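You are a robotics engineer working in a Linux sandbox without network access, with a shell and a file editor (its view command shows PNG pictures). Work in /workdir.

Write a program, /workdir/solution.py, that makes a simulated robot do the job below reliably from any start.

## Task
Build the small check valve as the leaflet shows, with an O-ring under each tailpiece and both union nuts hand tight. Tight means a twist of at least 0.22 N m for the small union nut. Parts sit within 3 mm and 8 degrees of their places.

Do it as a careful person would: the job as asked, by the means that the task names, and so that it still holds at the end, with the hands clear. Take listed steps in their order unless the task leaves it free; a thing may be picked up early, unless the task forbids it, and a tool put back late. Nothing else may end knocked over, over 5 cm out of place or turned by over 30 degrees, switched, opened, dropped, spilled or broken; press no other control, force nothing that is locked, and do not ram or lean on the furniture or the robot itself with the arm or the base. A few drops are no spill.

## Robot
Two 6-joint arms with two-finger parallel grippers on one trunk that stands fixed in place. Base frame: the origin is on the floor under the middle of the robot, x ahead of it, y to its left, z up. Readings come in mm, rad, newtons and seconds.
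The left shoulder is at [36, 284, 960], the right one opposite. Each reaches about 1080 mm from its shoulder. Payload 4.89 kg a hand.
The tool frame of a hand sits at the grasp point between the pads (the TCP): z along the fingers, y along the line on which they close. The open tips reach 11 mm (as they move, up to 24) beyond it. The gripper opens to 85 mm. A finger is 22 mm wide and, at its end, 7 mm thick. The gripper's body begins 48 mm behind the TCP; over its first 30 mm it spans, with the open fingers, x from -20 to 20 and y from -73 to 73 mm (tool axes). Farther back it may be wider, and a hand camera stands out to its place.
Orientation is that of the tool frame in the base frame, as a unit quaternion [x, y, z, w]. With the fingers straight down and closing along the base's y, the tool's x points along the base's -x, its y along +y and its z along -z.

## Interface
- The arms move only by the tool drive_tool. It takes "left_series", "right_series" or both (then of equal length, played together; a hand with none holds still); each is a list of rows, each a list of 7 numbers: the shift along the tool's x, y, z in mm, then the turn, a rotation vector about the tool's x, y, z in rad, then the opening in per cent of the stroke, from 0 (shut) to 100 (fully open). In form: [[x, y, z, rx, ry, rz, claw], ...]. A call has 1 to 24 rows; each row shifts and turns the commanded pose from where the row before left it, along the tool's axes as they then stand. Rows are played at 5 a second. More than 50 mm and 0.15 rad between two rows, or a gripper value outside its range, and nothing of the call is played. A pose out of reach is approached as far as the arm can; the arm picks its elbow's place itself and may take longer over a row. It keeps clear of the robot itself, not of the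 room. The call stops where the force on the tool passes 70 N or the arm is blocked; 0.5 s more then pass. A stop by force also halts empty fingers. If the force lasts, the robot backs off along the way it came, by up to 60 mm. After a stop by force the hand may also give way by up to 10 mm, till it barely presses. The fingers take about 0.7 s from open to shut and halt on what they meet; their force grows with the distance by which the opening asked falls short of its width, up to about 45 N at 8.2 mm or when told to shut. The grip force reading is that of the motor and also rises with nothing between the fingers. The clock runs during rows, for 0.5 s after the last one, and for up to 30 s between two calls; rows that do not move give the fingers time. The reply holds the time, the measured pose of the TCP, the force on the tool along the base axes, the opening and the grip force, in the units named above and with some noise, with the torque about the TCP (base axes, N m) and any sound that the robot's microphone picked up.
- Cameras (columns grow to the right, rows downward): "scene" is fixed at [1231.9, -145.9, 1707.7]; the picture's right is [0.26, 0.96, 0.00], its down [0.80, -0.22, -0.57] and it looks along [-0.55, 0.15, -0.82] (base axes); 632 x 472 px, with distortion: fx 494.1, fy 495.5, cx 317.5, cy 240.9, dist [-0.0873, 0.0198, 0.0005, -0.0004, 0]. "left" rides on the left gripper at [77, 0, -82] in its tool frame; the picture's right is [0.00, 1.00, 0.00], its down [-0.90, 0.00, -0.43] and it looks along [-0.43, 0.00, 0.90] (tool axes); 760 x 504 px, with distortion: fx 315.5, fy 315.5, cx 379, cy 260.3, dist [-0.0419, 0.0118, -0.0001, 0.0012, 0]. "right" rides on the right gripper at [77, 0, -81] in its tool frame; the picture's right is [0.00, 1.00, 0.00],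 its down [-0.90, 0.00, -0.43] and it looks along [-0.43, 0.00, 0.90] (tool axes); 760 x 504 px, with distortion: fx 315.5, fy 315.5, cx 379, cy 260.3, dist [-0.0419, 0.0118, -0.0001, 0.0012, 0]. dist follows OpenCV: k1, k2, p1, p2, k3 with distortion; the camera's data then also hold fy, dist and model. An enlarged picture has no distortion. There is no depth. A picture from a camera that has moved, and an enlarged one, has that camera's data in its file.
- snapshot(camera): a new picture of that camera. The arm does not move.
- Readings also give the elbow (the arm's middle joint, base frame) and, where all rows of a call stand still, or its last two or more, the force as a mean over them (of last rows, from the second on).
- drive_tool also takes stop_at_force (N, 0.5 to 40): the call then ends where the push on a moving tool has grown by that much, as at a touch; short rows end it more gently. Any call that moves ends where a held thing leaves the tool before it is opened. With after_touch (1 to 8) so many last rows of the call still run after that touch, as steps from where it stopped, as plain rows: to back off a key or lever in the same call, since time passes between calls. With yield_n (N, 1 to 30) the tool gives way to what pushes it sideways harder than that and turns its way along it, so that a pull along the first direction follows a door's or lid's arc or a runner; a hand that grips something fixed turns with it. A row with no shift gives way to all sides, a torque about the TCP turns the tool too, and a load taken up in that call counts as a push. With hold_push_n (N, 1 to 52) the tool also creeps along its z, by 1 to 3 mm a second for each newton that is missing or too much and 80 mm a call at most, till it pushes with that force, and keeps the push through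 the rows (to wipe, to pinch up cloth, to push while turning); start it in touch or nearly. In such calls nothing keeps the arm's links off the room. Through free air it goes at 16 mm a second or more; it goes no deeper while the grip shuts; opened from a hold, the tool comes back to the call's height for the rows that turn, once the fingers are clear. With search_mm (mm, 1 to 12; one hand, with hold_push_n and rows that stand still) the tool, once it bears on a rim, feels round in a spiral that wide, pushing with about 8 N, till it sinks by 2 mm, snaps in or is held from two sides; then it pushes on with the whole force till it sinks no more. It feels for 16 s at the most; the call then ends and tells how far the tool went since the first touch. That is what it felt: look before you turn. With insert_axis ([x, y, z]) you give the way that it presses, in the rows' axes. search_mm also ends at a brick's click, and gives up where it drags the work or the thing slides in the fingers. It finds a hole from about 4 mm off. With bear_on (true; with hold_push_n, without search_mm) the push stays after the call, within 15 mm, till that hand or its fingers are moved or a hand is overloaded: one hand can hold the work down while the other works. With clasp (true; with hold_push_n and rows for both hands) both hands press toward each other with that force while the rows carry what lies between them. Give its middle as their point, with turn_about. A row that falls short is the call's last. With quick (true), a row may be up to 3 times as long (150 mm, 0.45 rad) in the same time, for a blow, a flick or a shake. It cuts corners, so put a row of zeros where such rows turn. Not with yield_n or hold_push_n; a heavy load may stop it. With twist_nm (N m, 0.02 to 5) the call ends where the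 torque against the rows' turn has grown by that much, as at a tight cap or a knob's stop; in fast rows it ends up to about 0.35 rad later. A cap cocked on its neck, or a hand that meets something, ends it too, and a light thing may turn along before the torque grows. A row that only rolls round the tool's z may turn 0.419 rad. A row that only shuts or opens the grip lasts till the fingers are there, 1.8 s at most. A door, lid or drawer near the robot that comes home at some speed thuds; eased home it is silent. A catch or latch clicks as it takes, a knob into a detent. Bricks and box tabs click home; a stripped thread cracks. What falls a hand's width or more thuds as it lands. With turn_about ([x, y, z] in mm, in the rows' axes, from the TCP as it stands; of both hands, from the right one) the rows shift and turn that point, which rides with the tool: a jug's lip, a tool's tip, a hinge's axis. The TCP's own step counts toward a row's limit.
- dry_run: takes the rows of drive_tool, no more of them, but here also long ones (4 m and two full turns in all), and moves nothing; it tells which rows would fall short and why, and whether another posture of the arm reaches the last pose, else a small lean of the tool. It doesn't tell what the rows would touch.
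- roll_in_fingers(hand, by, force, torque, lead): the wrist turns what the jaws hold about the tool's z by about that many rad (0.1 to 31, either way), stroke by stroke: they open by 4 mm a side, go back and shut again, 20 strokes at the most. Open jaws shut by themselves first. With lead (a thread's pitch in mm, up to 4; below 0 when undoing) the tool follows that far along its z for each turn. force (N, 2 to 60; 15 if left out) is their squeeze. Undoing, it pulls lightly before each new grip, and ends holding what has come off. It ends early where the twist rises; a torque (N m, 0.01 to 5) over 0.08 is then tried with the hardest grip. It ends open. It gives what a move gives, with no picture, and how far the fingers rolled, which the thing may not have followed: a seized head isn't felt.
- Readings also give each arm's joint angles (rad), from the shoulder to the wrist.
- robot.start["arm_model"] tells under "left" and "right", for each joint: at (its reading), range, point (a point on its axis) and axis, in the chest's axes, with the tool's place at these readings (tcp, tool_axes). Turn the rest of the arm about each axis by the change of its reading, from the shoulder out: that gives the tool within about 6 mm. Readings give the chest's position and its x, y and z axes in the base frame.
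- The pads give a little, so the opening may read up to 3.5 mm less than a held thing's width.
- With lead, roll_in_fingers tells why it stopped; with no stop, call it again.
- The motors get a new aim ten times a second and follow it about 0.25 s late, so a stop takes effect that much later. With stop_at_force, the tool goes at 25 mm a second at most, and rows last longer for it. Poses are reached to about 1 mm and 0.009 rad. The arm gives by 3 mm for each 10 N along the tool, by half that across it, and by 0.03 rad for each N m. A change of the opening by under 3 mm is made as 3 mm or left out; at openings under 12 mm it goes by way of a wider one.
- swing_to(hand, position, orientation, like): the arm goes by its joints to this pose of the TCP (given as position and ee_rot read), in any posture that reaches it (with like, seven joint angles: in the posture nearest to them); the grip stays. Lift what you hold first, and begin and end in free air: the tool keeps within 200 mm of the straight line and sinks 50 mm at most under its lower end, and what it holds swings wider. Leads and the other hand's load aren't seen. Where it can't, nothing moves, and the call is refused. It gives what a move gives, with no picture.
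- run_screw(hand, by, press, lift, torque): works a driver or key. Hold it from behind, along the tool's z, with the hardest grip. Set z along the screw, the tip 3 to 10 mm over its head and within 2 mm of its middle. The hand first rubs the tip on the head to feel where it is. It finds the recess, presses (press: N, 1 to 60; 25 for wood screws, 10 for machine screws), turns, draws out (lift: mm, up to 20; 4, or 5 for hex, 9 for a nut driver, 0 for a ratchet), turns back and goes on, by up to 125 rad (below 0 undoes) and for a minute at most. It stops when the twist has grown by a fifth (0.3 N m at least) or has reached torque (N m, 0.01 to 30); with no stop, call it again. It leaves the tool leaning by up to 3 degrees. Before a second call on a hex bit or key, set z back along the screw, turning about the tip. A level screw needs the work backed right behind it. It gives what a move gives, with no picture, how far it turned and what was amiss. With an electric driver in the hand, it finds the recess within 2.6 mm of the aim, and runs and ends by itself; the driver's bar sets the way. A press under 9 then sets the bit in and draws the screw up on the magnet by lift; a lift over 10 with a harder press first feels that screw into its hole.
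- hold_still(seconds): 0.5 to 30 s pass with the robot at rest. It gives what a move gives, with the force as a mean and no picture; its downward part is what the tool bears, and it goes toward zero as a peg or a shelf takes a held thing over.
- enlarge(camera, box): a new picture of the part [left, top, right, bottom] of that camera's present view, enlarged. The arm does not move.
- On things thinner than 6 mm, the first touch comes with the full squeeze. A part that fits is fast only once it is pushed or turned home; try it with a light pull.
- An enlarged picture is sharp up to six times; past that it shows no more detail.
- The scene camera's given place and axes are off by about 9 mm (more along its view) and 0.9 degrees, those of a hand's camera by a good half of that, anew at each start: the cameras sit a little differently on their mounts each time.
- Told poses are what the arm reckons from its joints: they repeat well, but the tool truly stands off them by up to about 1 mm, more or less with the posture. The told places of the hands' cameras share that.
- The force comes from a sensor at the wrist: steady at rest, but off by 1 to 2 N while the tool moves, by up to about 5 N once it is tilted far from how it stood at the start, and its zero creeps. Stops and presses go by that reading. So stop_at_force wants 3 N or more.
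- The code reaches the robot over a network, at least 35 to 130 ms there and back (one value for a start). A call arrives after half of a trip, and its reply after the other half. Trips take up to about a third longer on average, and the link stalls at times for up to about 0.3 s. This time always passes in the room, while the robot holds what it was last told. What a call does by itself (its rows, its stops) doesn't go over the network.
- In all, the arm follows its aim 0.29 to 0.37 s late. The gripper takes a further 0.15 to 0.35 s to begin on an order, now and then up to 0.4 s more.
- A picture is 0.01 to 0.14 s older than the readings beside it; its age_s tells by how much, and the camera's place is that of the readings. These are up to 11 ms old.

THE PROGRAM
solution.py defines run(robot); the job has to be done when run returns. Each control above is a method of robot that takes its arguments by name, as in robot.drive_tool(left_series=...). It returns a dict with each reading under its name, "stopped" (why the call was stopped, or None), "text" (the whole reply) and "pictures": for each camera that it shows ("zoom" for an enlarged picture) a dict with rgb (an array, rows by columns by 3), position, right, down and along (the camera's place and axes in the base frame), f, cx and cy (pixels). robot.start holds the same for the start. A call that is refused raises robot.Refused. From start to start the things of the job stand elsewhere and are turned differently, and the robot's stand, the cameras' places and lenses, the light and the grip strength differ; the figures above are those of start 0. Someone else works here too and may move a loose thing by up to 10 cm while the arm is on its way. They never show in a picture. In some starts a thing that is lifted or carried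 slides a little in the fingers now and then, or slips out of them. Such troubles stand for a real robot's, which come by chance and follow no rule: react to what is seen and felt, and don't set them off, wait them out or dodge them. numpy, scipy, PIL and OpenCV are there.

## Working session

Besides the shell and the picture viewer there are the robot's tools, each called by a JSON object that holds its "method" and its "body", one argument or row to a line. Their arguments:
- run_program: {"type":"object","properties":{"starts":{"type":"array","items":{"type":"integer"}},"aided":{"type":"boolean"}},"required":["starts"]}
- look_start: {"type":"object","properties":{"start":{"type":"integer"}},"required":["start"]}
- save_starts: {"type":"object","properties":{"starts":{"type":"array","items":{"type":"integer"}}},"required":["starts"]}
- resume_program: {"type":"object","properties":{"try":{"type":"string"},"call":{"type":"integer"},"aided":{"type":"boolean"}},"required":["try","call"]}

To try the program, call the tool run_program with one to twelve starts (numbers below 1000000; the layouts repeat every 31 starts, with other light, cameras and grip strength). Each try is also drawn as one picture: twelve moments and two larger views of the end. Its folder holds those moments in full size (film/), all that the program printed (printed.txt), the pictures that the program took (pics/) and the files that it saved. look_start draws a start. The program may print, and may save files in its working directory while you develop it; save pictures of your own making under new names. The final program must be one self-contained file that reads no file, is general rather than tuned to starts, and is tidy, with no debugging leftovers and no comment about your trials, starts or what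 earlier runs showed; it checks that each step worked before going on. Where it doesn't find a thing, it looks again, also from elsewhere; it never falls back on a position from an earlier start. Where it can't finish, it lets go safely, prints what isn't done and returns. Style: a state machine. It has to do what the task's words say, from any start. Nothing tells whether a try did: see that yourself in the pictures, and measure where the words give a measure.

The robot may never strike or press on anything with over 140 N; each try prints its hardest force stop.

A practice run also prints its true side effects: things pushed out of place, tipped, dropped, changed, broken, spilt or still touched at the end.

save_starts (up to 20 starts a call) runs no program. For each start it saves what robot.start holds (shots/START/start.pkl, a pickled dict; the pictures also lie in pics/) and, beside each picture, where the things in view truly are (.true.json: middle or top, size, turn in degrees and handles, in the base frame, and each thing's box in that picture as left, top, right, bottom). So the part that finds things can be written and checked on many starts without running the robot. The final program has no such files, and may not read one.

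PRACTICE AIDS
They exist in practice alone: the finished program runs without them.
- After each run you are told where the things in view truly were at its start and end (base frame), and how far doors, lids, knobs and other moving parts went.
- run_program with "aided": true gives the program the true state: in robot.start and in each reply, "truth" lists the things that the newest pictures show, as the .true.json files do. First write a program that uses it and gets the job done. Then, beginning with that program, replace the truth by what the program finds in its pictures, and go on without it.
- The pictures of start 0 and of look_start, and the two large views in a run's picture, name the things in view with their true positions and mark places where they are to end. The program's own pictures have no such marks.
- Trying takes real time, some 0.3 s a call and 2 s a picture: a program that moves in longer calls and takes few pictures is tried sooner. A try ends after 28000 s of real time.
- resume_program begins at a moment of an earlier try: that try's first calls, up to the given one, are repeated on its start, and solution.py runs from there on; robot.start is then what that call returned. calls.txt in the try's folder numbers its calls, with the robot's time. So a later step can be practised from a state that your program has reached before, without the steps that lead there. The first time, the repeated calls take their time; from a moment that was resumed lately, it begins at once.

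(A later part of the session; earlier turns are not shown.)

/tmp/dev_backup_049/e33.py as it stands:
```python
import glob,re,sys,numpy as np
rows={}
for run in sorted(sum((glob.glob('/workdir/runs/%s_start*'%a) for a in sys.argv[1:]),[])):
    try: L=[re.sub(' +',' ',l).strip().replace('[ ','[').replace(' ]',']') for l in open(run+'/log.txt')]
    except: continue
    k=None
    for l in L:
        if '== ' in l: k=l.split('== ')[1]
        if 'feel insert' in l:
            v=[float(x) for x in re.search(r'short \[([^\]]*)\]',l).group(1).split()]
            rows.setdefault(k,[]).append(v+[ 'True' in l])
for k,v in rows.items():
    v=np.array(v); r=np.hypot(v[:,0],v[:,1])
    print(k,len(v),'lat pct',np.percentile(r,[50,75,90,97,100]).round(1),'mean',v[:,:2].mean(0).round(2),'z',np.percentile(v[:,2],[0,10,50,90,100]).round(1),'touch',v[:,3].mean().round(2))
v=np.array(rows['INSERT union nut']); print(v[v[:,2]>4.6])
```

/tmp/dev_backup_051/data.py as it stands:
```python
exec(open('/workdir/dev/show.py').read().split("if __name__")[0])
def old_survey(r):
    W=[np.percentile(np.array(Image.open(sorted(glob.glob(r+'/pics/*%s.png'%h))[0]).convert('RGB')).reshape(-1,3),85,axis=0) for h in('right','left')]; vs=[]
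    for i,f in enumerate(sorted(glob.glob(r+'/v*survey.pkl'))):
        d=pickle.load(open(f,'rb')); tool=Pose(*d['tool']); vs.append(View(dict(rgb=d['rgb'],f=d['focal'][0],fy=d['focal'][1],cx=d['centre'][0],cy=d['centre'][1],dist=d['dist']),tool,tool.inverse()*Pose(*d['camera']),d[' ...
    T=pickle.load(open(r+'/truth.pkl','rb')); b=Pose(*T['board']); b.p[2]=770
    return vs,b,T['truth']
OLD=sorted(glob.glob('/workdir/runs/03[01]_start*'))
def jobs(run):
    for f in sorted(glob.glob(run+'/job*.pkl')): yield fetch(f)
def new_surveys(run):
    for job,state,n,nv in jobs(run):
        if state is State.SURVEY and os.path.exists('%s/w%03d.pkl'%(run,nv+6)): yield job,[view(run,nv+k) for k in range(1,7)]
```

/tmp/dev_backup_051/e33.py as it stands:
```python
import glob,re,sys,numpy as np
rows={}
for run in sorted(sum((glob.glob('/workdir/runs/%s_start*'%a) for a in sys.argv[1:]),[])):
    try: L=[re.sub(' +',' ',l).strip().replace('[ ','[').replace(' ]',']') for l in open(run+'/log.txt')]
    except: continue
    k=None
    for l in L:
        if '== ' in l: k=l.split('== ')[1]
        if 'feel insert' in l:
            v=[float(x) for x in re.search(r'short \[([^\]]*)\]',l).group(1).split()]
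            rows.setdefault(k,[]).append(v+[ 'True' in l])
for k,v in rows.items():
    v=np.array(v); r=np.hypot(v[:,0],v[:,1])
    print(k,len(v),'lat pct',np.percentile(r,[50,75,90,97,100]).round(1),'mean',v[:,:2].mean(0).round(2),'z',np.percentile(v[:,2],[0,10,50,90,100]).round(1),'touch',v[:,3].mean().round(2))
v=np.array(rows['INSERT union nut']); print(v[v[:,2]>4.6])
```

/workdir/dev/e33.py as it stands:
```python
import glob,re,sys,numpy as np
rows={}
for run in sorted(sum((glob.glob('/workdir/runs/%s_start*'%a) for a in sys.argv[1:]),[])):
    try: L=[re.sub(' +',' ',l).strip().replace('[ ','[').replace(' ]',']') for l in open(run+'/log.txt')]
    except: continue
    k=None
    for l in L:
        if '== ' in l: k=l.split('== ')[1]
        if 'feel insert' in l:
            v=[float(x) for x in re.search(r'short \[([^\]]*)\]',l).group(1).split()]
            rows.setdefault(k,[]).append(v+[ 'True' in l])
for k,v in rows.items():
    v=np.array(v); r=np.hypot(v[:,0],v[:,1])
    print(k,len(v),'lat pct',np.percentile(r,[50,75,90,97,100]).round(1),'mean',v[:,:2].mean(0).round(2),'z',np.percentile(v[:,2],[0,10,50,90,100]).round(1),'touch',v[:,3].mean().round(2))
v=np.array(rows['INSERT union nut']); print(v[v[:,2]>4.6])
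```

{"method": "run_program", "body": {
  "starts": [217,218,220,221,222,223,224,225,226,227,228,229],
  "aided": true
}}

```text
start 217: the program ran to its end; ended at 1212 s after 723 calls; force stops 0; side effects: none; picture: runs/052_start217/film.png
truly, at the start (base frame, mm): clear valve body middle [707.0, 201.0, 785.0], turned 179.0 degrees; grey ball cage middle [867.0, 45.0, 795.0], turned 73.0 degrees; orange check ball middle [568.0, 25.0, 781.0], turned -104.0 degrees; thick seat seal middle [795.0, -60.0, 781.0], turned 0.0 degrees; small tailpiece middle [591.0, -102.0, 783.0], turned -156.0 degrees; small tailpiece middle [499.0, -114.0, 781.0], turned 12.0 degrees; white seat carrier middle [561.0, 102.0, 778.0], turned 173.0 degrees; thin o-ring middle [465.0, 35.0, 780.0], turned 0.0 degrees; small union nut middle [856.0, -48.0, 782.0], turned -6.0 degrees; thin o-ring middle [465.0, -50.0, 780.0], turned 0.0 degrees; small union nut middle [967.0, -110.0, 779.0], turned 156.0 degrees; clear check valve middle [550.0, 224.0, 791.0], turned 66.0 degrees; outlet union nut middle [606.0, 199.0, 791.0], turned 66.0 degrees; outlet tailpiece middle [623.0, 191.0, 791.0], turned -114.0 degrees; inlet union nut middle [495.0, 248.0, 791.0], turned -114.0 degrees; inlet tailpiece middle [478.0, 256.0, 791.0], turned 66.0 degrees
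truly, at the end (base frame, mm): clear valve body middle [702.0, -8.0, 851.0], turned 78.0 degrees; grey ball cage middle [702.0, -8.0, 846.0], turned 68.0 degrees; orange check ball middle [702.0, -8.0, 857.0], turned -105.0 degrees; thick seat seal middle [702.0, -8.0, 873.0], turned -8.0 degrees; small tailpiece middle [702.0, -8.0, 917.0], turned -167.0 degrees; small tailpiece middle [702.0, -8.0, 785.0], turned -14.0 degrees; white seat carrier middle [702.0, -8.0, 889.0], turned 165.0 degrees; small union nut middle [702.0, -8.0, 901.0], turned 174.0 degrees; small union nut middle [702.0, -8.0, 800.0], turned 20.0 degrees; valve leaflet middle [519.0, 469.0, 893.0], turned -2.0 degrees
truly, parts that move: desk sign back leaf turns from -20 (shut) to 0 (open) degrees: 0 at the start, 0 to 0 on the way, 0 at the end
nut tight at 0.39 N m
nut tight at 0.39 N m

start 218: the program ran to its end; ended at 1428 s after 820 calls; force stops 0; side effects: none; picture: runs/052_start218/film.png
truly, at the start (base frame, mm): clear valve body middle [770.0, 147.0, 784.0], turned 174.0 degrees; grey ball cage middle [825.0, -27.0, 795.0], turned 35.0 degrees; orange check ball middle [749.0, -19.0, 783.0], turned 69.0 degrees; thick seat seal middle [845.0, -110.0, 781.0], turned 0.0 degrees; small tailpiece middle [711.0, -147.0, 784.0], turned 51.0 degrees; small tailpiece middle [599.0, -82.0, 783.0], turned -73.0 degrees; white seat carrier middle [696.0, -29.0, 785.0], turned 76.0 degrees; thin o-ring middle [515.0, -15.0, 780.0], turned 0.0 degrees; small union nut middle [905.0, -8.0, 782.0], turned 109.0 degrees; thin o-ring middle [515.0, -100.0, 780.0], turned 0.0 degrees; small union nut middle [1031.0, -145.0, 779.0], turned 141.0 degrees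; inlet union nut middle [545.0, 198.0, 791.0], turned -114.0 degrees; inlet tailpiece middle [528.0, 206.0, 791.0], turned 66.0 degrees; clear check valve middle [600.0, 174.0, 791.0], turned 66.0 degrees; outlet union nut middle [656.0, 149.0, 791.0], turned 66.0 degrees; outlet tailpiece middle [673.0, 141.0, 791.0], turned -114.0 degrees
truly, at the end (base frame, mm): clear valve body middle [731.0, -60.0, 851.0], turned -139.0 degrees; grey ball cage middle [732.0, -60.0, 846.0], turned 12.0 degrees; orange check ball middle [732.0, -60.0, 857.0], turned 111.0 degrees; thick seat seal middle [732.0, -60.0, 873.0], turned 64.0 degrees; small tailpiece middle [732.0, -60.0, 785.0], turned -10.0 degrees; small tailpiece middle [732.0, -60.0, 917.0], turned -34.0 degrees; white seat carrier middle [731.0, -60.0, 889.0], turned 118.0 degrees; small union nut middle [731.0, -60.0, 901.0], turned -21.0 degrees; small union nut middle [731.0, -60.0, 800.0], turned 42.0 degrees; valve leaflet middle [573.0, 422.0, 893.0], turned -1.0 degrees
truly, parts that move: desk sign back leaf turns from -20 (shut) to 0 (open) degrees: 0 at the start, 0 to 0 on the way, 0 at the end
fetch: the cage is no longer at [825. -27. 795.]
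nut tight at 0.36 N m
nut tight at 0.38 N m

start 220: the program ran to its end; ended at 1189 s after 694 calls; force stops 0; side effects: none; picture: runs/052_start220/film.png
truly, at the start (base frame, mm): clear valve body middle [767.0, -38.0, 823.0], turned -87.0 degrees; grey ball cage middle [933.0, -129.0, 795.0], turned -157.0 degrees; orange check ball middle [713.0, -128.0, 783.0], turned 158.0 degrees; thick seat seal middle [845.0, -160.0, 781.0], turned 0.0 degrees; small tailpiece middle [592.0, -35.0, 783.0], turned 7.0 degrees; small tailpiece middle [588.0, -216.0, 780.0], turned -166.0 degrees; white seat carrier middle [620.0, -117.0, 783.0], turned -164.0 degrees; thin o-ring middle [515.0, -65.0, 780.0], turned 0.0 degrees; small union nut middle [920.0, -65.0, 782.0], turned 0.0 degrees; thin o-ring middle [515.0, -150.0, 780.0], turned 0.0 degrees; small union nut middle [937.0, -227.0, 777.0], turned -57.0 degrees; inlet union nut middle [545.0, 148.0, 791.0], turned -114.0 degrees; inlet tailpiece middle [528.0, 156.0, 791.0], turned 66.0 degrees; clear check valve middle [600.0, 124.0, 791.0], turned 66.0 degrees; outlet union nut middle [656.0, 99.0, 791.0], turned 66.0 degrees; outlet tailpiece middle [673.0, 91.0, 791.0], turned -114.0 degrees
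truly, at the end (base frame, mm): clear valve body middle [721.0, -90.0, 851.0], turned -101.0 degrees; grey ball cage middle [721.0, -90.0, 846.0], turned -169.0 degrees; thick seat seal middle [721.0, -90.0, 873.0], turned -10.0 degrees; small tailpiece middle [721.0, -89.0, 917.0], turned -10.0 degrees; small tailpiece middle [721.0, -90.0, 785.0], turned 156.0 degrees; white seat carrier middle [721.0, -90.0, 889.0], turned -176.0 degrees; small union nut middle [721.0, -90.0, 800.0], turned 172.0 degrees; small union nut middle [721.0, -90.0, 901.0], turned 118.0 degrees; valve leaflet middle [574.0, 377.0, 893.0], turned 1.0 degrees
truly, parts that move: desk sign back leaf turns from -20 (shut) to 0 (open) degrees: 0 at the start, 0 to 0 on the way, 0 at the end
nut tight at 0.34 N m
nut tight at 0.39 N m

start 221: the program ran to its end; ended at 1127 s after 734 calls; force stops 0; side effects: none; picture: runs/052_start221/film.png
truly, at the start (base frame, mm): clear valve body middle [718.0, 63.0, 823.0], turned 77.0 degrees; grey ball cage middle [746.0, -19.0, 796.0], turned -71.0 degrees; orange check ball middle [589.0, 36.0, 781.0], turned -121.0 degrees; thick seat seal middle [795.0, -10.0, 781.0], turned 0.0 degrees; small tailpiece middle [530.0, 58.0, 783.0], turned -92.0 degrees; small tailpiece middle [634.0, -66.0, 780.0], turned 15.0 degrees; white seat carrier middle [591.0, 127.0, 783.0], turned 164.0 degrees; thin o-ring middle [465.0, 85.0, 780.0], turned 0.0 degrees; small union nut middle [803.0, 104.0, 782.0], turned 1.0 degrees; thin o-ring middle [465.0, 0.0, 780.0], turned 0.0 degrees; small union nut middle [973.0, -25.0, 782.0], turned 95.0 degrees; inlet tailpiece middle [478.0, 306.0, 791.0], turned 66.0 degrees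; inlet union nut middle [495.0, 298.0, 791.0], turned -114.0 degrees; valve leaflet middle [514.0, 500.0, 893.0], turned 0.0 degrees; clear check valve middle [550.0, 274.0, 791.0], turned 66.0 degrees; plywood valve board middle [700.0, 40.0, 769.0], turned 0.0 degrees
truly, at the end (base frame, mm): clear valve body middle [702.0, 41.0, 851.0], turned 62.0 degrees; grey ball cage middle [703.0, 41.0, 846.0], turned -80.0 degrees; orange check ball middle [703.0, 41.0, 857.0], turned -136.0 degrees; thick seat seal middle [703.0, 41.0, 873.0], turned -6.0 degrees; small tailpiece middle [703.0, 41.0, 917.0], turned -103.0 degrees; small tailpiece middle [703.0, 41.0, 785.0], turned -7.0 degrees; white seat carrier middle [702.0, 41.0, 889.0], turned 157.0 degrees; small union nut middle [702.0, 41.0, 901.0], turned 179.0 degrees; small union nut middle [702.0, 41.0, 800.0], turned 106.0 degrees; valve leaflet middle [514.0, 500.0, 893.0], turned 0.0 degrees
truly, parts that move: desk sign back leaf turns from -20 (shut) to 0 (open) degrees: 0 at the start, 0 to 0 on the way, 0 at the end
nut tight at 0.40 N m
nut tight at 0.36 N m

start 222: the program ran to its end; ended at 1218 s after 725 calls; force stops 0; side effects: none; picture: runs/052_start222/film.png
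truly, at the start (base frame, mm): clear valve body middle [742.0, 297.0, 785.0], turned -3.0 degrees; grey ball cage middle [856.0, 117.0, 795.0], turned -112.0 degrees; orange check ball middle [633.0, 168.0, 781.0], turned -172.0 degrees; thick seat seal middle [845.0, 40.0, 781.0], turned 0.0 degrees; small tailpiece middle [587.0, 55.0, 783.0], turned -127.0 degrees; small tailpiece middle [783.0, 4.0, 784.0], turned 56.0 degrees; white seat carrier middle [675.0, 98.0, 784.0], turned 38.0 degrees; thin o-ring middle [515.0, 135.0, 780.0], turned 0.0 degrees; small union nut middle [920.0, 135.0, 782.0], turned 0.0 degrees; thin o-ring middle [515.0, 50.0, 780.0], turned 0.0 degrees; small union nut middle [963.0, 63.0, 782.0], turned -71.0 degrees; valve leaflet middle [570.0, 536.0, 893.0], turned -2.0 degrees; clear check valve middle [600.0, 324.0, 791.0], turned 66.0 degrees; inlet union nut middle [545.0, 348.0, 791.0], turned -114.0 degrees; inlet tailpiece middle [528.0, 356.0, 791.0], turned 66.0 degrees; outlet union nut middle [656.0, 299.0, 791.0], turned 66.0 degrees
truly, at the end (base frame, mm): clear valve body middle [731.0, 59.0, 851.0], turned -29.0 degrees; grey ball cage middle [731.0, 60.0, 846.0], turned -119.0 degrees; thick seat seal middle [731.0, 60.0, 873.0], turned 8.0 degrees; small tailpiece middle [731.0, 60.0, 917.0], turned -138.0 degrees; small tailpiece middle [731.0, 60.0, 785.0], turned -40.0 degrees; white seat carrier middle [731.0, 59.0, 889.0], turned 33.0 degrees; small union nut middle [731.0, 59.0, 800.0], turned -173.0 degrees; small union nut middle [731.0, 59.0, 901.0], turned 110.0 degrees; valve leaflet middle [570.0, 536.0, 893.0], turned -2.0 degrees
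truly, parts that move: desk sign back leaf turns from -20 (shut) to 0 (open) degrees: 0 at the start, 0 to 0 on the way, 0 at the end
nut tight at 0.39 N m
nut tight at 0.35 N m

start 223: the program ran to its end; ended at 1271 s after 752 calls; force stops 0; side effects: none; picture: runs/052_start223/film.png
truly, at the start (base frame, mm): clear valve body middle [536.0, 149.0, 785.0], turned 39.0 degrees; grey ball cage middle [867.0, -40.0, 795.0], turned -94.0 degrees; orange check ball middle [704.0, -83.0, 783.0], turned -75.0 degrees; thick seat seal middle [795.0, -60.0, 781.0], turned 0.0 degrees; small tailpiece middle [481.0, 98.0, 780.0], turned -16.0 degrees; small tailpiece middle [408.0, 58.0, 780.0], turned -88.0 degrees; white seat carrier middle [570.0, -70.0, 783.0], turned 77.0 degrees; thin o-ring middle [465.0, 35.0, 780.0], turned 0.0 degrees; small union nut middle [860.0, 32.0, 782.0], turned 98.0 degrees; thin o-ring middle [465.0, -50.0, 780.0], turned 0.0 degrees; small union nut middle [1002.0, -14.0, 777.0], turned 37.0 degrees; clear check valve middle [551.0, 224.0, 791.0], turned 66.0 degrees; inlet union nut middle [495.0, 249.0, 791.0], turned -114.0 degrees; outlet union nut middle [607.0, 200.0, 791.0], turned 66.0 degrees; inlet tailpiece middle [478.0, 256.0, 791.0], turned 66.0 degrees; outlet tailpiece middle [624.0, 192.0, 791.0], turned -114.0 degrees
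truly, at the end (base frame, mm): clear valve body middle [701.0, -10.0, 851.0], turned -112.0 degrees; grey ball cage middle [701.0, -10.0, 846.0], turned -103.0 degrees; orange check ball middle [701.0, -10.0, 857.0], turned -2.0 degrees; thick seat seal middle [701.0, -10.0, 873.0], turned -4.0 degrees; small tailpiece middle [701.0, -9.0, 917.0], turned -29.0 degrees; white seat carrier middle [701.0, -10.0, 889.0], turned 68.0 degrees; small union nut middle [701.0, -10.0, 901.0], turned -82.0 degrees; small union nut middle [701.0, -10.0, 800.0], turned 119.0 degrees; valve leaflet middle [520.0, 460.0, 893.0], turned 0.0 degrees
truly, parts that move: desk sign back leaf turns from -20 (shut) to 0 (open) degrees: 0 at the start, 0 to 0 on the way, 0 at the end
nut tight at 0.41 N m
nut tight at 0.39 N m

start 224: the program ran to its end; ended at 1115 s after 694 calls; force stops 0; side effects: none; picture: runs/052_start224/film.png
truly, at the start (base frame, mm): clear valve body middle [668.0, 125.0, 823.0], turned -76.0 degrees; grey ball cage middle [756.0, 50.0, 795.0], turned -27.0 degrees; orange check ball middle [503.0, 193.0, 771.0], turned 117.0 degrees; thick seat seal middle [745.0, -10.0, 781.0], turned 0.0 degrees; small tailpiece middle [483.0, 145.0, 780.0], turned -13.0 degrees; small tailpiece middle [568.0, -66.0, 780.0], turned -15.0 degrees; white seat carrier middle [677.0, 48.0, 785.0], turned -13.0 degrees; thin o-ring middle [415.0, 85.0, 780.0], turned 0.0 degrees; small union nut middle [820.0, 85.0, 782.0], turned 0.0 degrees; thin o-ring middle [415.0, 0.0, 780.0], turned 0.0 degrees; small union nut middle [896.0, 52.0, 782.0], turned -95.0 degrees; red desk sign middle [729.0, 396.0, 807.0], turned -16.0 degrees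; desk sign back leaf middle [735.0, 415.0, 807.0], turned to 0.0 degrees (shut -20.0, open 0.0); valve leaflet middle [473.0, 516.0, 893.0], turned 2.0 degrees; outlet tailpiece middle [573.0, 241.0, 791.0], turned -114.0 degrees; outlet union nut middle [556.0, 249.0, 791.0], turned 66.0 degrees
truly, at the end (base frame, mm): clear valve body middle [652.0, 39.0, 851.0], turned -101.0 degrees; grey ball cage middle [652.0, 39.0, 846.0], turned -19.0 degrees; orange check ball middle [652.0, 39.0, 857.0], turned 25.0 degrees; thick seat seal middle [653.0, 39.0, 873.0], turned 9.0 degrees; small tailpiece middle [653.0, 39.0, 917.0], turned -11.0 degrees; small tailpiece middle [653.0, 39.0, 785.0], turned 27.0 degrees; white seat carrier middle [652.0, 39.0, 889.0], turned -3.0 degrees; small union nut middle [652.0, 39.0, 800.0], turned -172.0 degrees; thin o-ring middle [652.0, 39.0, 800.0], turned 9.0 degrees; small union nut middle [652.0, 39.0, 901.0], turned 99.0 degrees; valve leaflet middle [473.0, 516.0, 893.0], turned 2.0 degrees
truly, parts that move: desk sign back leaf turns from -20 (shut) to 0 (open) degrees: 0 at the start, 0 to 0 on the way, 0 at the end
nut tight at 0.36 N m
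nut tight at 0.39 N m

start 225: the program ran to its end; ended at 1385 s after 815 calls; force stops 0; side effects: none; picture: runs/052_start225/film.png
truly, at the start (base frame, mm): clear valve body middle [690.0, 101.0, 784.0], turned 178.0 degrees; grey ball cage middle [750.0, -137.0, 796.0], turned 167.0 degrees; orange check ball middle [644.0, -161.0, 783.0], turned 130.0 degrees; thick seat seal middle [795.0, -160.0, 781.0], turned 0.0 degrees; small tailpiece middle [535.0, -4.0, 780.0], turned 107.0 degrees; small tailpiece middle [533.0, -111.0, 783.0], turned 143.0 degrees; white seat carrier middle [697.0, -113.0, 785.0], turned 103.0 degrees; thin o-ring middle [465.0, -65.0, 780.0], turned 0.0 degrees; small union nut middle [856.0, -53.0, 782.0], turned -108.0 degrees; thin o-ring middle [465.0, -150.0, 780.0], turned 0.0 degrees; small union nut middle [949.0, -127.0, 782.0], turned 20.0 degrees; inlet tailpiece middle [478.0, 156.0, 791.0], turned 66.0 degrees; inlet union nut middle [495.0, 148.0, 791.0], turned -114.0 degrees; clear check valve middle [550.0, 124.0, 791.0], turned 66.0 degrees; valve leaflet middle [524.0, 316.0, 893.0], turned 1.0 degrees; plywood valve board middle [700.0, -110.0, 769.0], turned 0.0 degrees
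truly, at the end (base frame, mm): clear valve body middle [691.0, -111.0, 851.0], turned 112.0 degrees; small tailpiece middle [692.0, -111.0, 917.0], turned 108.0 degrees; small tailpiece middle [692.0, -110.0, 785.0], turned -150.0 degrees; white seat carrier middle [691.0, -111.0, 889.0], turned 98.0 degrees; small union nut middle [691.0, -111.0, 901.0], turned 81.0 degrees; small union nut middle [691.0, -111.0, 800.0], turned 154.0 degrees
truly, parts that move: desk sign back leaf turns from -20 (shut) to 0 (open) degrees: 0 at the start, 0 to 0 on the way, 0 at the end
stand: the right arm was stopped: stopped in row 3 (right hand): the held thing left the tool; the commanded pose is now the measured one
nut tight at 0.37 N m
tighten: the left arm was stopped: stopped in row 4 (left hand): the held thing left the tool; the commanded pose is now the measured one
nut tight at 0.81 N m

start 226: the program ran to its end; ended at 1304 s after 772 calls; force stops 0; side effects: none; picture: runs/052_start226/film.png
truly, at the start (base frame, mm): clear valve body middle [617.0, 49.0, 823.0], turned 175.0 degrees; grey ball cage middle [728.0, 48.0, 795.0], turned -5.0 degrees; orange check ball middle [611.0, 124.0, 781.0], turned -63.0 degrees; thick seat seal middle [745.0, -10.0, 781.0], turned 0.0 degrees; small tailpiece middle [564.0, -65.0, 780.0], turned -58.0 degrees; small tailpiece middle [501.0, -49.0, 783.0], turned -176.0 degrees; white seat carrier middle [516.0, 110.0, 783.0], turned 58.0 degrees; thin o-ring middle [415.0, 85.0, 780.0], turned 0.0 degrees; small union nut middle [818.0, 69.0, 782.0], turned 8.0 degrees; thin o-ring middle [415.0, 0.0, 780.0], turned 0.0 degrees; small union nut middle [939.0, 92.0, 780.0], turned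 121.0 degrees; red desk sign middle [729.0, 396.0, 807.0], turned -16.0 degrees; desk sign back leaf middle [735.0, 415.0, 807.0], turned to 0.0 degrees (shut -20.0, open 0.0); outlet tailpiece middle [573.0, 241.0, 791.0], turned -114.0 degrees; outlet union nut middle [556.0, 249.0, 791.0], turned 66.0 degrees; clear check valve middle [500.0, 274.0, 791.0], turned 66.0 degrees
truly, at the end (base frame, mm): clear valve body middle [651.0, 40.0, 851.0], turned 167.0 degrees; small tailpiece middle [652.0, 41.0, 917.0], turned -59.0 degrees; small tailpiece middle [652.0, 41.0, 785.0], turned 177.0 degrees; white seat carrier middle [651.0, 40.0, 889.0], turned 57.0 degrees; small union nut middle [651.0, 40.0, 901.0], turned 154.0 degrees; thin o-ring middle [651.0, 40.0, 800.0], turned 3.0 degrees; small union nut middle [651.0, 40.0, 800.0], turned 114.0 degrees; valve leaflet middle [475.0, 501.0, 893.0], turned 1.0 degrees
truly, parts that move: desk sign back leaf turns from -20 (shut) to 0 (open) degrees: 0 at the start, 0 to 0 on the way, 0 at the end
fetch: the union nut is no longer at [818.  69. 782.]
nut tight at 0.36 N m
nut tight at 0.40 N m

start 227: the program ran to its end; ended at 1276 s after 729 calls; force stops 0; side effects: none; picture: runs/052_start227/film.png
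truly, at the start (base frame, mm): clear valve body middle [673.0, -85.0, 823.0], turned 127.0 degrees; grey ball cage middle [845.0, 112.0, 774.0], turned 179.0 degrees; orange check ball middle [736.0, 104.0, 771.0], turned -46.0 degrees; thick seat seal middle [845.0, -60.0, 781.0], turned 0.0 degrees; small tailpiece middle [589.0, 51.0, 783.0], turned 126.0 degrees; small tailpiece middle [586.0, -30.0, 783.0], turned -166.0 degrees; white seat carrier middle [655.0, 72.0, 783.0], turned -23.0 degrees; thin o-ring middle [515.0, 35.0, 780.0], turned 0.0 degrees; small union nut middle [818.0, 24.0, 783.0], turned 77.0 degrees; thin o-ring middle [515.0, -50.0, 780.0], turned 0.0 degrees; small union nut middle [947.0, -116.0, 779.0], turned -55.0 degrees; inlet tailpiece middle [528.0, 256.0, 791.0], turned 66.0 degrees; inlet union nut middle [545.0, 248.0, 791.0], turned -114.0 degrees; clear check valve middle [600.0, 224.0, 791.0], turned 66.0 degrees; valve leaflet middle [577.0, 478.0, 893.0], turned 0.0 degrees; outlet union nut middle [656.0, 199.0, 791.0], turned 66.0 degrees
truly, at the end (base frame, mm): clear valve body middle [752.0, -9.0, 851.0], turned 139.0 degrees; grey ball cage middle [753.0, -9.0, 846.0], turned 65.0 degrees; orange check ball middle [753.0, -9.0, 857.0], turned -7.0 degrees; thick seat seal middle [753.0, -9.0, 873.0], turned -4.0 degrees; small tailpiece middle [753.0, -9.0, 785.0], turned -118.0 degrees; small tailpiece middle [753.0, -9.0, 917.0], turned -173.0 degrees; white seat carrier middle [752.0, -9.0, 889.0], turned -27.0 degrees; small union nut middle [752.0, -9.0, 901.0], turned -99.0 degrees; small union nut middle [752.0, -9.0, 800.0], turned -126.0 degrees; valve leaflet middle [577.0, 478.0, 893.0], turned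 0.0 degrees
truly, parts that move: desk sign back leaf turns from -20 (shut) to 0 (open) degrees: 0 at the start, 0 to 0 on the way, 0 at the end
nut tight at 0.39 N m
nut tight at 0.41 N m

start 228: the program ran to its end; ended at 1401 s after 819 calls; force stops 0; side effects: none; picture: runs/052_start228/film.png
truly, at the start (base frame, mm): clear valve body middle [705.0, 89.0, 823.0], turned -27.0 degrees; grey ball cage middle [792.0, 54.0, 795.0], turned -143.0 degrees; orange check ball middle [612.0, 151.0, 771.0], turned -121.0 degrees; thick seat seal middle [795.0, -10.0, 781.0], turned 0.0 degrees; small tailpiece middle [549.0, 104.0, 783.0], turned 137.0 degrees; small tailpiece middle [689.0, -47.0, 784.0], turned -35.0 degrees; white seat carrier middle [582.0, 41.0, 783.0], turned -93.0 degrees; thin o-ring middle [465.0, 85.0, 780.0], turned 0.0 degrees; small union nut middle [870.0, 85.0, 782.0], turned 0.0 degrees; thin o-ring middle [465.0, 0.0, 780.0], turned 0.0 degrees; small union nut middle [969.0, -18.0, 782.0], turned -41.0 degrees; clear check valve middle [550.0, 274.0, 791.0], turned 66.0 degrees; outlet union nut middle [606.0, 249.0, 791.0], turned 66.0 degrees; inlet union nut middle [495.0, 298.0, 791.0], turned -114.0 degrees; outlet tailpiece middle [623.0, 241.0, 791.0], turned -114.0 degrees; inlet tailpiece middle [478.0, 306.0, 791.0], turned 66.0 degrees
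truly, at the end (base frame, mm): clear valve body middle [702.0, 40.0, 851.0], turned -39.0 degrees; small tailpiece middle [702.0, 40.0, 917.0], turned 129.0 degrees; white seat carrier middle [702.0, 40.0, 889.0], turned -102.0 degrees; small union nut middle [702.0, 40.0, 901.0], turned 179.0 degrees; small union nut middle [702.0, 40.0, 800.0], turned -137.0 degrees; valve leaflet middle [514.0, 528.0, 893.0], turned 0.0 degrees
truly, parts that move: desk sign back leaf turns from -20 (shut) to 0 (open) degrees: 0 at the start, 0 to 0 on the way, 0 at the end
fetch: the right arm was stopped: stopped in row 3 (right hand): the held thing left the tool; the commanded pose is now the measured one
nut tight at 0.40 N m
tighten: the left arm was stopped: stopped in row 4 (left hand): the held thing left the tool; the commanded pose is now the measured one
nut tight at 0.36 N m

start 229: the program ran to its end; ended at 1143 s after 700 calls; force stops 0; side effects: none; picture: runs/052_start229/film.png
truly, at the start (base frame, mm): clear valve body middle [724.0, -42.0, 823.0], turned -27.0 degrees; grey ball cage middle [799.0, -97.0, 796.0], turned -13.0 degrees; orange check ball middle [656.0, -111.0, 781.0], turned -33.0 degrees; thick seat seal middle [845.0, -160.0, 781.0], turned 0.0 degrees; small tailpiece middle [598.0, -23.0, 783.0], turned 0.0 degrees; small tailpiece middle [598.0, -217.0, 780.0], turned 58.0 degrees; white seat carrier middle [736.0, -137.0, 785.0], turned -165.0 degrees; thin o-ring middle [515.0, -65.0, 780.0], turned 0.0 degrees; small union nut middle [903.0, -148.0, 782.0], turned -100.0 degrees; thin o-ring middle [515.0, -150.0, 780.0], turned 0.0 degrees; small union nut middle [939.0, -62.0, 782.0], turned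 -69.0 degrees; inlet union nut middle [545.0, 148.0, 791.0], turned -114.0 degrees; inlet tailpiece middle [528.0, 156.0, 791.0], turned 66.0 degrees; clear check valve middle [600.0, 124.0, 791.0], turned 66.0 degrees; valve leaflet middle [572.0, 373.0, 893.0], turned 1.0 degrees; outlet union nut middle [656.0, 99.0, 791.0], turned 66.0 degrees
truly, at the end (base frame, mm): clear valve body middle [722.0, -89.0, 851.0], turned -79.0 degrees; grey ball cage middle [722.0, -89.0, 846.0], turned -14.0 degrees; thick seat seal middle [722.0, -89.0, 873.0], turned -5.0 degrees; small tailpiece middle [722.0, -89.0, 917.0], turned -10.0 degrees; small tailpiece middle [722.0, -89.0, 785.0], turned -58.0 degrees; white seat carrier middle [722.0, -89.0, 889.0], turned -170.0 degrees; small union nut middle [722.0, -89.0, 800.0], turned -81.0 degrees; small union nut middle [722.0, -89.0, 901.0], turned 113.0 degrees; valve leaflet middle [572.0, 373.0, 893.0], turned 1.0 degrees
truly, parts that move: desk sign back leaf turns from -20 (shut) to 0 (open) degrees: 0 at the start, 0 to 0 on the way, 0 at the end
nut tight at 0.36 N m
nut tight at 0.72 N m
```

```bash
cd /workdir; python3 dev/e33.py 052 | tail -8; python3 dev/e37.py 052 | tail; for s in 225 228; do grep -n -B6 -A12 "held thing left" runs/052_start$s/log.txt | cut -c1-170 | grep -v twist | head -50; done
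```

```text
INSERT cage 12 lat pct [0.3 0.4 0.4 0.5 0.6] mean [0.04 0.01] z [-1.3 -1.1 -1.  -0.7 -0.2] touch 0.0
INSERT ball 12 lat pct [0.4 0.6 0.7 0.7 0.7] mean [0.11 0.32] z [-0.3 -0.2  0.4  0.5  0.7] touch 0.0
INSERT seat seal 12 lat pct [0.4 0.5 0.7 0.8 0.9] mean [-0.09 -0.03] z [-0.1  0.2  1.2  2.4  4. ] touch 0.42
INSERT carrier 12 lat pct [0.3 0.4 0.5 0.5 0.5] mean [-0.07 -0.08] z [-0.8 -0.6 -0.1  0.1  0.6] touch 0.0
INSERT O-ring 24 lat pct [0.5 0.7 0.8 1.  1.1] mean [0.11 0.05] z [0.3 0.5 1.4 2.1 2.4] touch 0.29
INSERT tailpiece 24 lat pct [0.4 0.5 0.7 0.8 0.9] mean [-0.03 -0.05] z [0.3 2.7 3.3 3.9 4.3] touch 0.96
INSERT union nut 24 lat pct [0.5 0.6 0.8 1.2 1.2] mean [ 0.02 -0.08] z [2.8 3.1 3.4 4.1 4.3] touch 1.0
[]
052:225 stand body h 49  -> went ('25', 785)
052:225 tighten body h 121  -> went ('169', 979)
052:228 fetch tailpiece h 48 to valve 139 -> went ('0', 818)
052:228 tighten body h 121  -> went ('94', 980)
5-69 127s   measure INLET_UP [21, 22] 0.46 [689.4  49.  783.8] d [-0.8 -1.5 -0.9] [0.03 1.   0.  ] true-est [-0.8  0.   0.1] t90
6-72 134s   circles 10.5 [23] 1.64 [689.1  49.  784.7] d [-0.2  0. ]
7-72 134s   circles 15.67 [23] 0.76 [689.1  49.  784.8] d [-0.3  0. ]
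8-72 134s   grasp right cost 185 lean 90 tilt 15 0.6s
9-75 138s   pick INLET_UP 24 0.49 d(tool) [0.2 0.7 0.3] [-57.3   0.2] w 64.4 true-est [-0.1  0.2  0.2] t90
10-77 142s   feel pick False short [-0.3  0.7  0.3] at [694.2 101.5 798. ] w 64.4
11:79 146s    !! stopped in row 3 (right hand): the held thing left the tool; the comma 
12:79 146s PRINT stand: the right arm was stopped: stopped in row 3 (right hand): the held thing left the tool; the commanded pose is now the measured one
13-79 146s SETBACK
14-79 146s == RECOVER cage
15-82 154s == SURVEY cage
16-105 192s   survey body [671 119 785] t90 | n nut [856 -54 783] t0 | n nut [ 951 -128  783] t0 | piece [535  -4 781] t21 | ball [ 643 -161  783] t0 | piece [ 534 -112  
17-105 192s == STAND cage
18-112 214s   measure INLET_UP [31, 32] 0.42 [669.4  61.8 784.3] d [ 1.3 -5.3  0. ] [0.05 1.   0.01] true-est [-0.9  1.3  0.2] t90
19-115 220s   circles 10.5 [33] 1.61 [669.2  61.8 785.1] d [-0.2  0. ]
20-115 220s   circles 15.67 [33] 0.77 [669.1  61.8 785.3] d [-0.3  0. ]
21-115 220s   grasp right cost 185 lean 90 tilt 15 0.9s
22-118 226s   pick INLET_UP 34 0.49 d(tool) [-0.7  0.1  0.5] [-57.3  -0.4] w 64.0 true-est [-0.8  0.6  0.7] t90
23-120 230s   feel pick False short [ 0.2  0.1 -0.2] at [675.4 134.4 793.4] w 64.0
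24-127 251s   feel put_down True short [-0.3  0.1  8.2] at [597.4 -76.8 804.1] w 48.8
--
258-666 1094s == SCREW union nut
259-673 1112s   sight NUT 156 0.62 d(tool) [-0.1 -0.4 -1.4] [-0.1  0.3] w 64.0 true-est [-0.4 -0.3 -1. ] t0
260-686 1131s   sight NUT 157 0.59 d(tool) [0.1 0.1 0.6] [-0.2  0.1] w 64.4 true-est [-0.3 -0.2 -0.8] t0
261-695 1147s   sight NUT 158 0.60 d(tool) [ 1.  -0.5 -0.2] [-0.5  0. ] w 64.4 true-est [-0.3  0.3 -1.2] t0
262-705 1163s   sight NUT 159 0.61 d(tool) [ 0.4 -0.1 -0. ] [-0.6  0.1] w 64.8 true-est [-0.6  0.6 -0.6] t0
263-706 1164s == TIGHTEN union nut
264:708 1168s    !! stopped in row 4 (left hand): the held thing left the tool; the comman 
265:708 1168s PRINT tighten: the left arm was stopped: stopped in row 4 (left hand): the held thing left the tool; the commanded pose is now the measured one
266-708 1168s SETBACK
267-708 1168s == RECOVER union nut
268-712 1178s == SURVEY union nut
269-735 1216s   survey body [ 690 -114  850] t0 | n nut [464   1 786] t90
270-735 1216s == STAND union nut
271-735 1216s == CHECK union nut
272-741 1235s   measure NUT [166, 167] 0.70 [ 689.6 -113.6  892.1] d [-0.6  0.1 -7.7] [-0.1 -0. ] true-est [ 0.4  0.6 -0.1] t0
273-741 1235s   measure NUT [166, 167] 0.70 [ 689.6 -113.6  892.1] d [-0.6  0.1 -2.7] [-0.2 -0.1] true-est [ 0.4  0.6 -0.1] t0
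274-741 1235s   measure NUT [166, 167] 0.49 [ 689.9 -114.6  899.1] d [-0.4 -1.3  9.3] [-0.4 -1.5] true-est [ 0.2  1.9 -7.1] t0
275-741 1235s == SCREW union nut
276-748 1251s   sight NUT 168 0.59 d(tool) [ 0.  -0.7 -0.8] [0.  0.2] w 64.4 true-est [-0.2  0.1 -0.9] t0
277-750 1253s == TIGHTEN union nut
102-312 482s   circles 15.67 [80, 81] 0.97 [680.4  61.3 875.6] d [1.  0.6]
103-319 493s   measure TAILPIECE [82, 83] 0.74 [548.2 104.2 770.2] d [ 0.4 -0.2  0.1] [0.3 0.3] true-est [ 0.8 -0.2 -0.7] t0
104-319 493s   measure TAILPIECE [82, 83] 0.37 [547.9 104.1 787. ] d [  0.5   0.4 -10.2] [ 0.06  0.04 -1.  ] true-est [ 0.2 -0.7  9.5] t0
105-319 493s   grasp right cost -2 lean 0 tilt 0 0.2s
106-322 498s   pick TAILPIECE 84 0.78 d(tool) [ 0.2 -0.2 -0.6] [0.2 0.1] w 52.0 true-est [ 0.6  0.  -1.3] t0
107-324 501s   feel pick False short [-0.4  0.1 -0. ] at [547.9 104.4 803.1] w 52.0
108:326 504s    !! stopped in row 3 (right hand): the held thing left the tool; the comma 
109:326 504s PRINT fetch: the right arm was stopped: stopped in row 3 (right hand): the held thing left the tool; the commanded pose is now the measured one
110-326 504s SETBACK
111-326 504s == RECOVER tailpiece
112-329 513s == SURVEY tailpiece
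113-354 560s   survey n nut [871  86 782] t0 | n nut [970 -17 782] t0 | piece [547 105 784] t0 | -ring [464   0 780] t0 | piece [689 -46 784] t0 | body [680  62 822] t0
114-354 560s == STAND tailpiece
115-361 576s   measure INLET_UP [91, 92] 0.32 [688.8  58.6 776.6] d [ 2.3 -1.3  6. ] [-6.9  1.9] true-est [-1.5  0.7 -5.2] t0
116-361 576s == FETCH tailpiece
117-367 585s   circles 15.67 [93, 94] 0.99 [679.6  61.  875.6] d [-2.9  0.8]
118-374 596s   measure TAILPIECE [95, 96] 0.72 [547.5 104.3 770.3] d [ 0.9 -0.5  0.2] [0.3 0.3] true-est [ 0.4 -0.4 -0.8] t0
119-374 596s   measure TAILPIECE [95, 96] 0.35 [547.3 104.1 787.6] d [ 0.4  0.1 -9.7] [ 0.05  0.03 -1.  ] true-est [ 0.  -0.5  8.9] t0
120-374 596s   grasp right cost -1 lean 0 tilt 0 0.2s
121-377 603s   pick TAILPIECE 97 0.79 d(tool) [ 0.1  0.1 -0.6] [0.  0.2] w 52.0 true-est [ 0.4 -0.3 -1.4] t0
--
239-681 1116s == SCREW union nut
240-687 1125s   sight NUT 162 0.69 d(tool) [ 0.5 -0.7 -0.7] [ 0.  -0.1] w 64.5 true-est [-0.3 -0.4  0.9] t0
241-697 1142s   sight NUT 163 0.64 d(tool) [ 0.3 -0.4  0.7] [-0.5  0.1] w 63.7 true-est [-0.8 -0.5  1.3] t0
242-706 1158s   sight NUT 164 0.59 d(tool) [ 0.7 -0.3 -0.5] [-0.6 -0.2] w 64.5 true-est [-0.6 -0.3  0.4] t0
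243-718 1177s   sight NUT 165 0.61 d(tool) [ 1.  -0.8 -0.1] [-0.4  0.4] w 64.5 true-est [-0.9 -0.3  1. ] t0
244-719 1178s == TIGHTEN union nut
245:721 1182s    !! stopped in row 4 (left hand): the held thing left the tool; the comman 
246:721 1182s PRINT tighten: the left arm was stopped: stopped in row 4 (left hand): the held thing left the tool; the commanded pose is now the measured one
247-721 1182s SETBACK
248-721 1182s == RECOVER union nut
249-725 1192s == SURVEY union nut
250-750 1240s   survey body [712  60 849] t0 | n nut [499 -71 785] t90
251-750 1240s == STAND union nut
252-750 1240s == CHECK union nut
253-756 1260s   measure NUT [172, 173] 0.74 [712.   59.7 892.1] d [ 0.  -0.1 -6.7] [0.3 0.1] true-est [ 0.9 -0.7 -0.1] t0
254-756 1260s   measure NUT [172, 173] 0.73 [712.   59.7 892.1] d [ 0.  -0.1 -1.7] [0.3 0.1] true-est [ 0.9 -0.7 -0.1] t0
255-756 1260s   measure NUT [172, 173] 0.73 [711.9  59.7 892.1] d [-0.  -0.1  3.3] [0.5 0.2] true-est [ 1.  -0.7 -0.1] t0
256-756 1260s == SCREW union nut
257-763 1275s   sight NUT 174 0.50 d(tool) [ 1.2 -0.9  0.3] [-0.1  0.1] w 63.7 true-est [-0.5 -0.6  0.2] t0
258-764 1276s == TIGHTEN union nut
```

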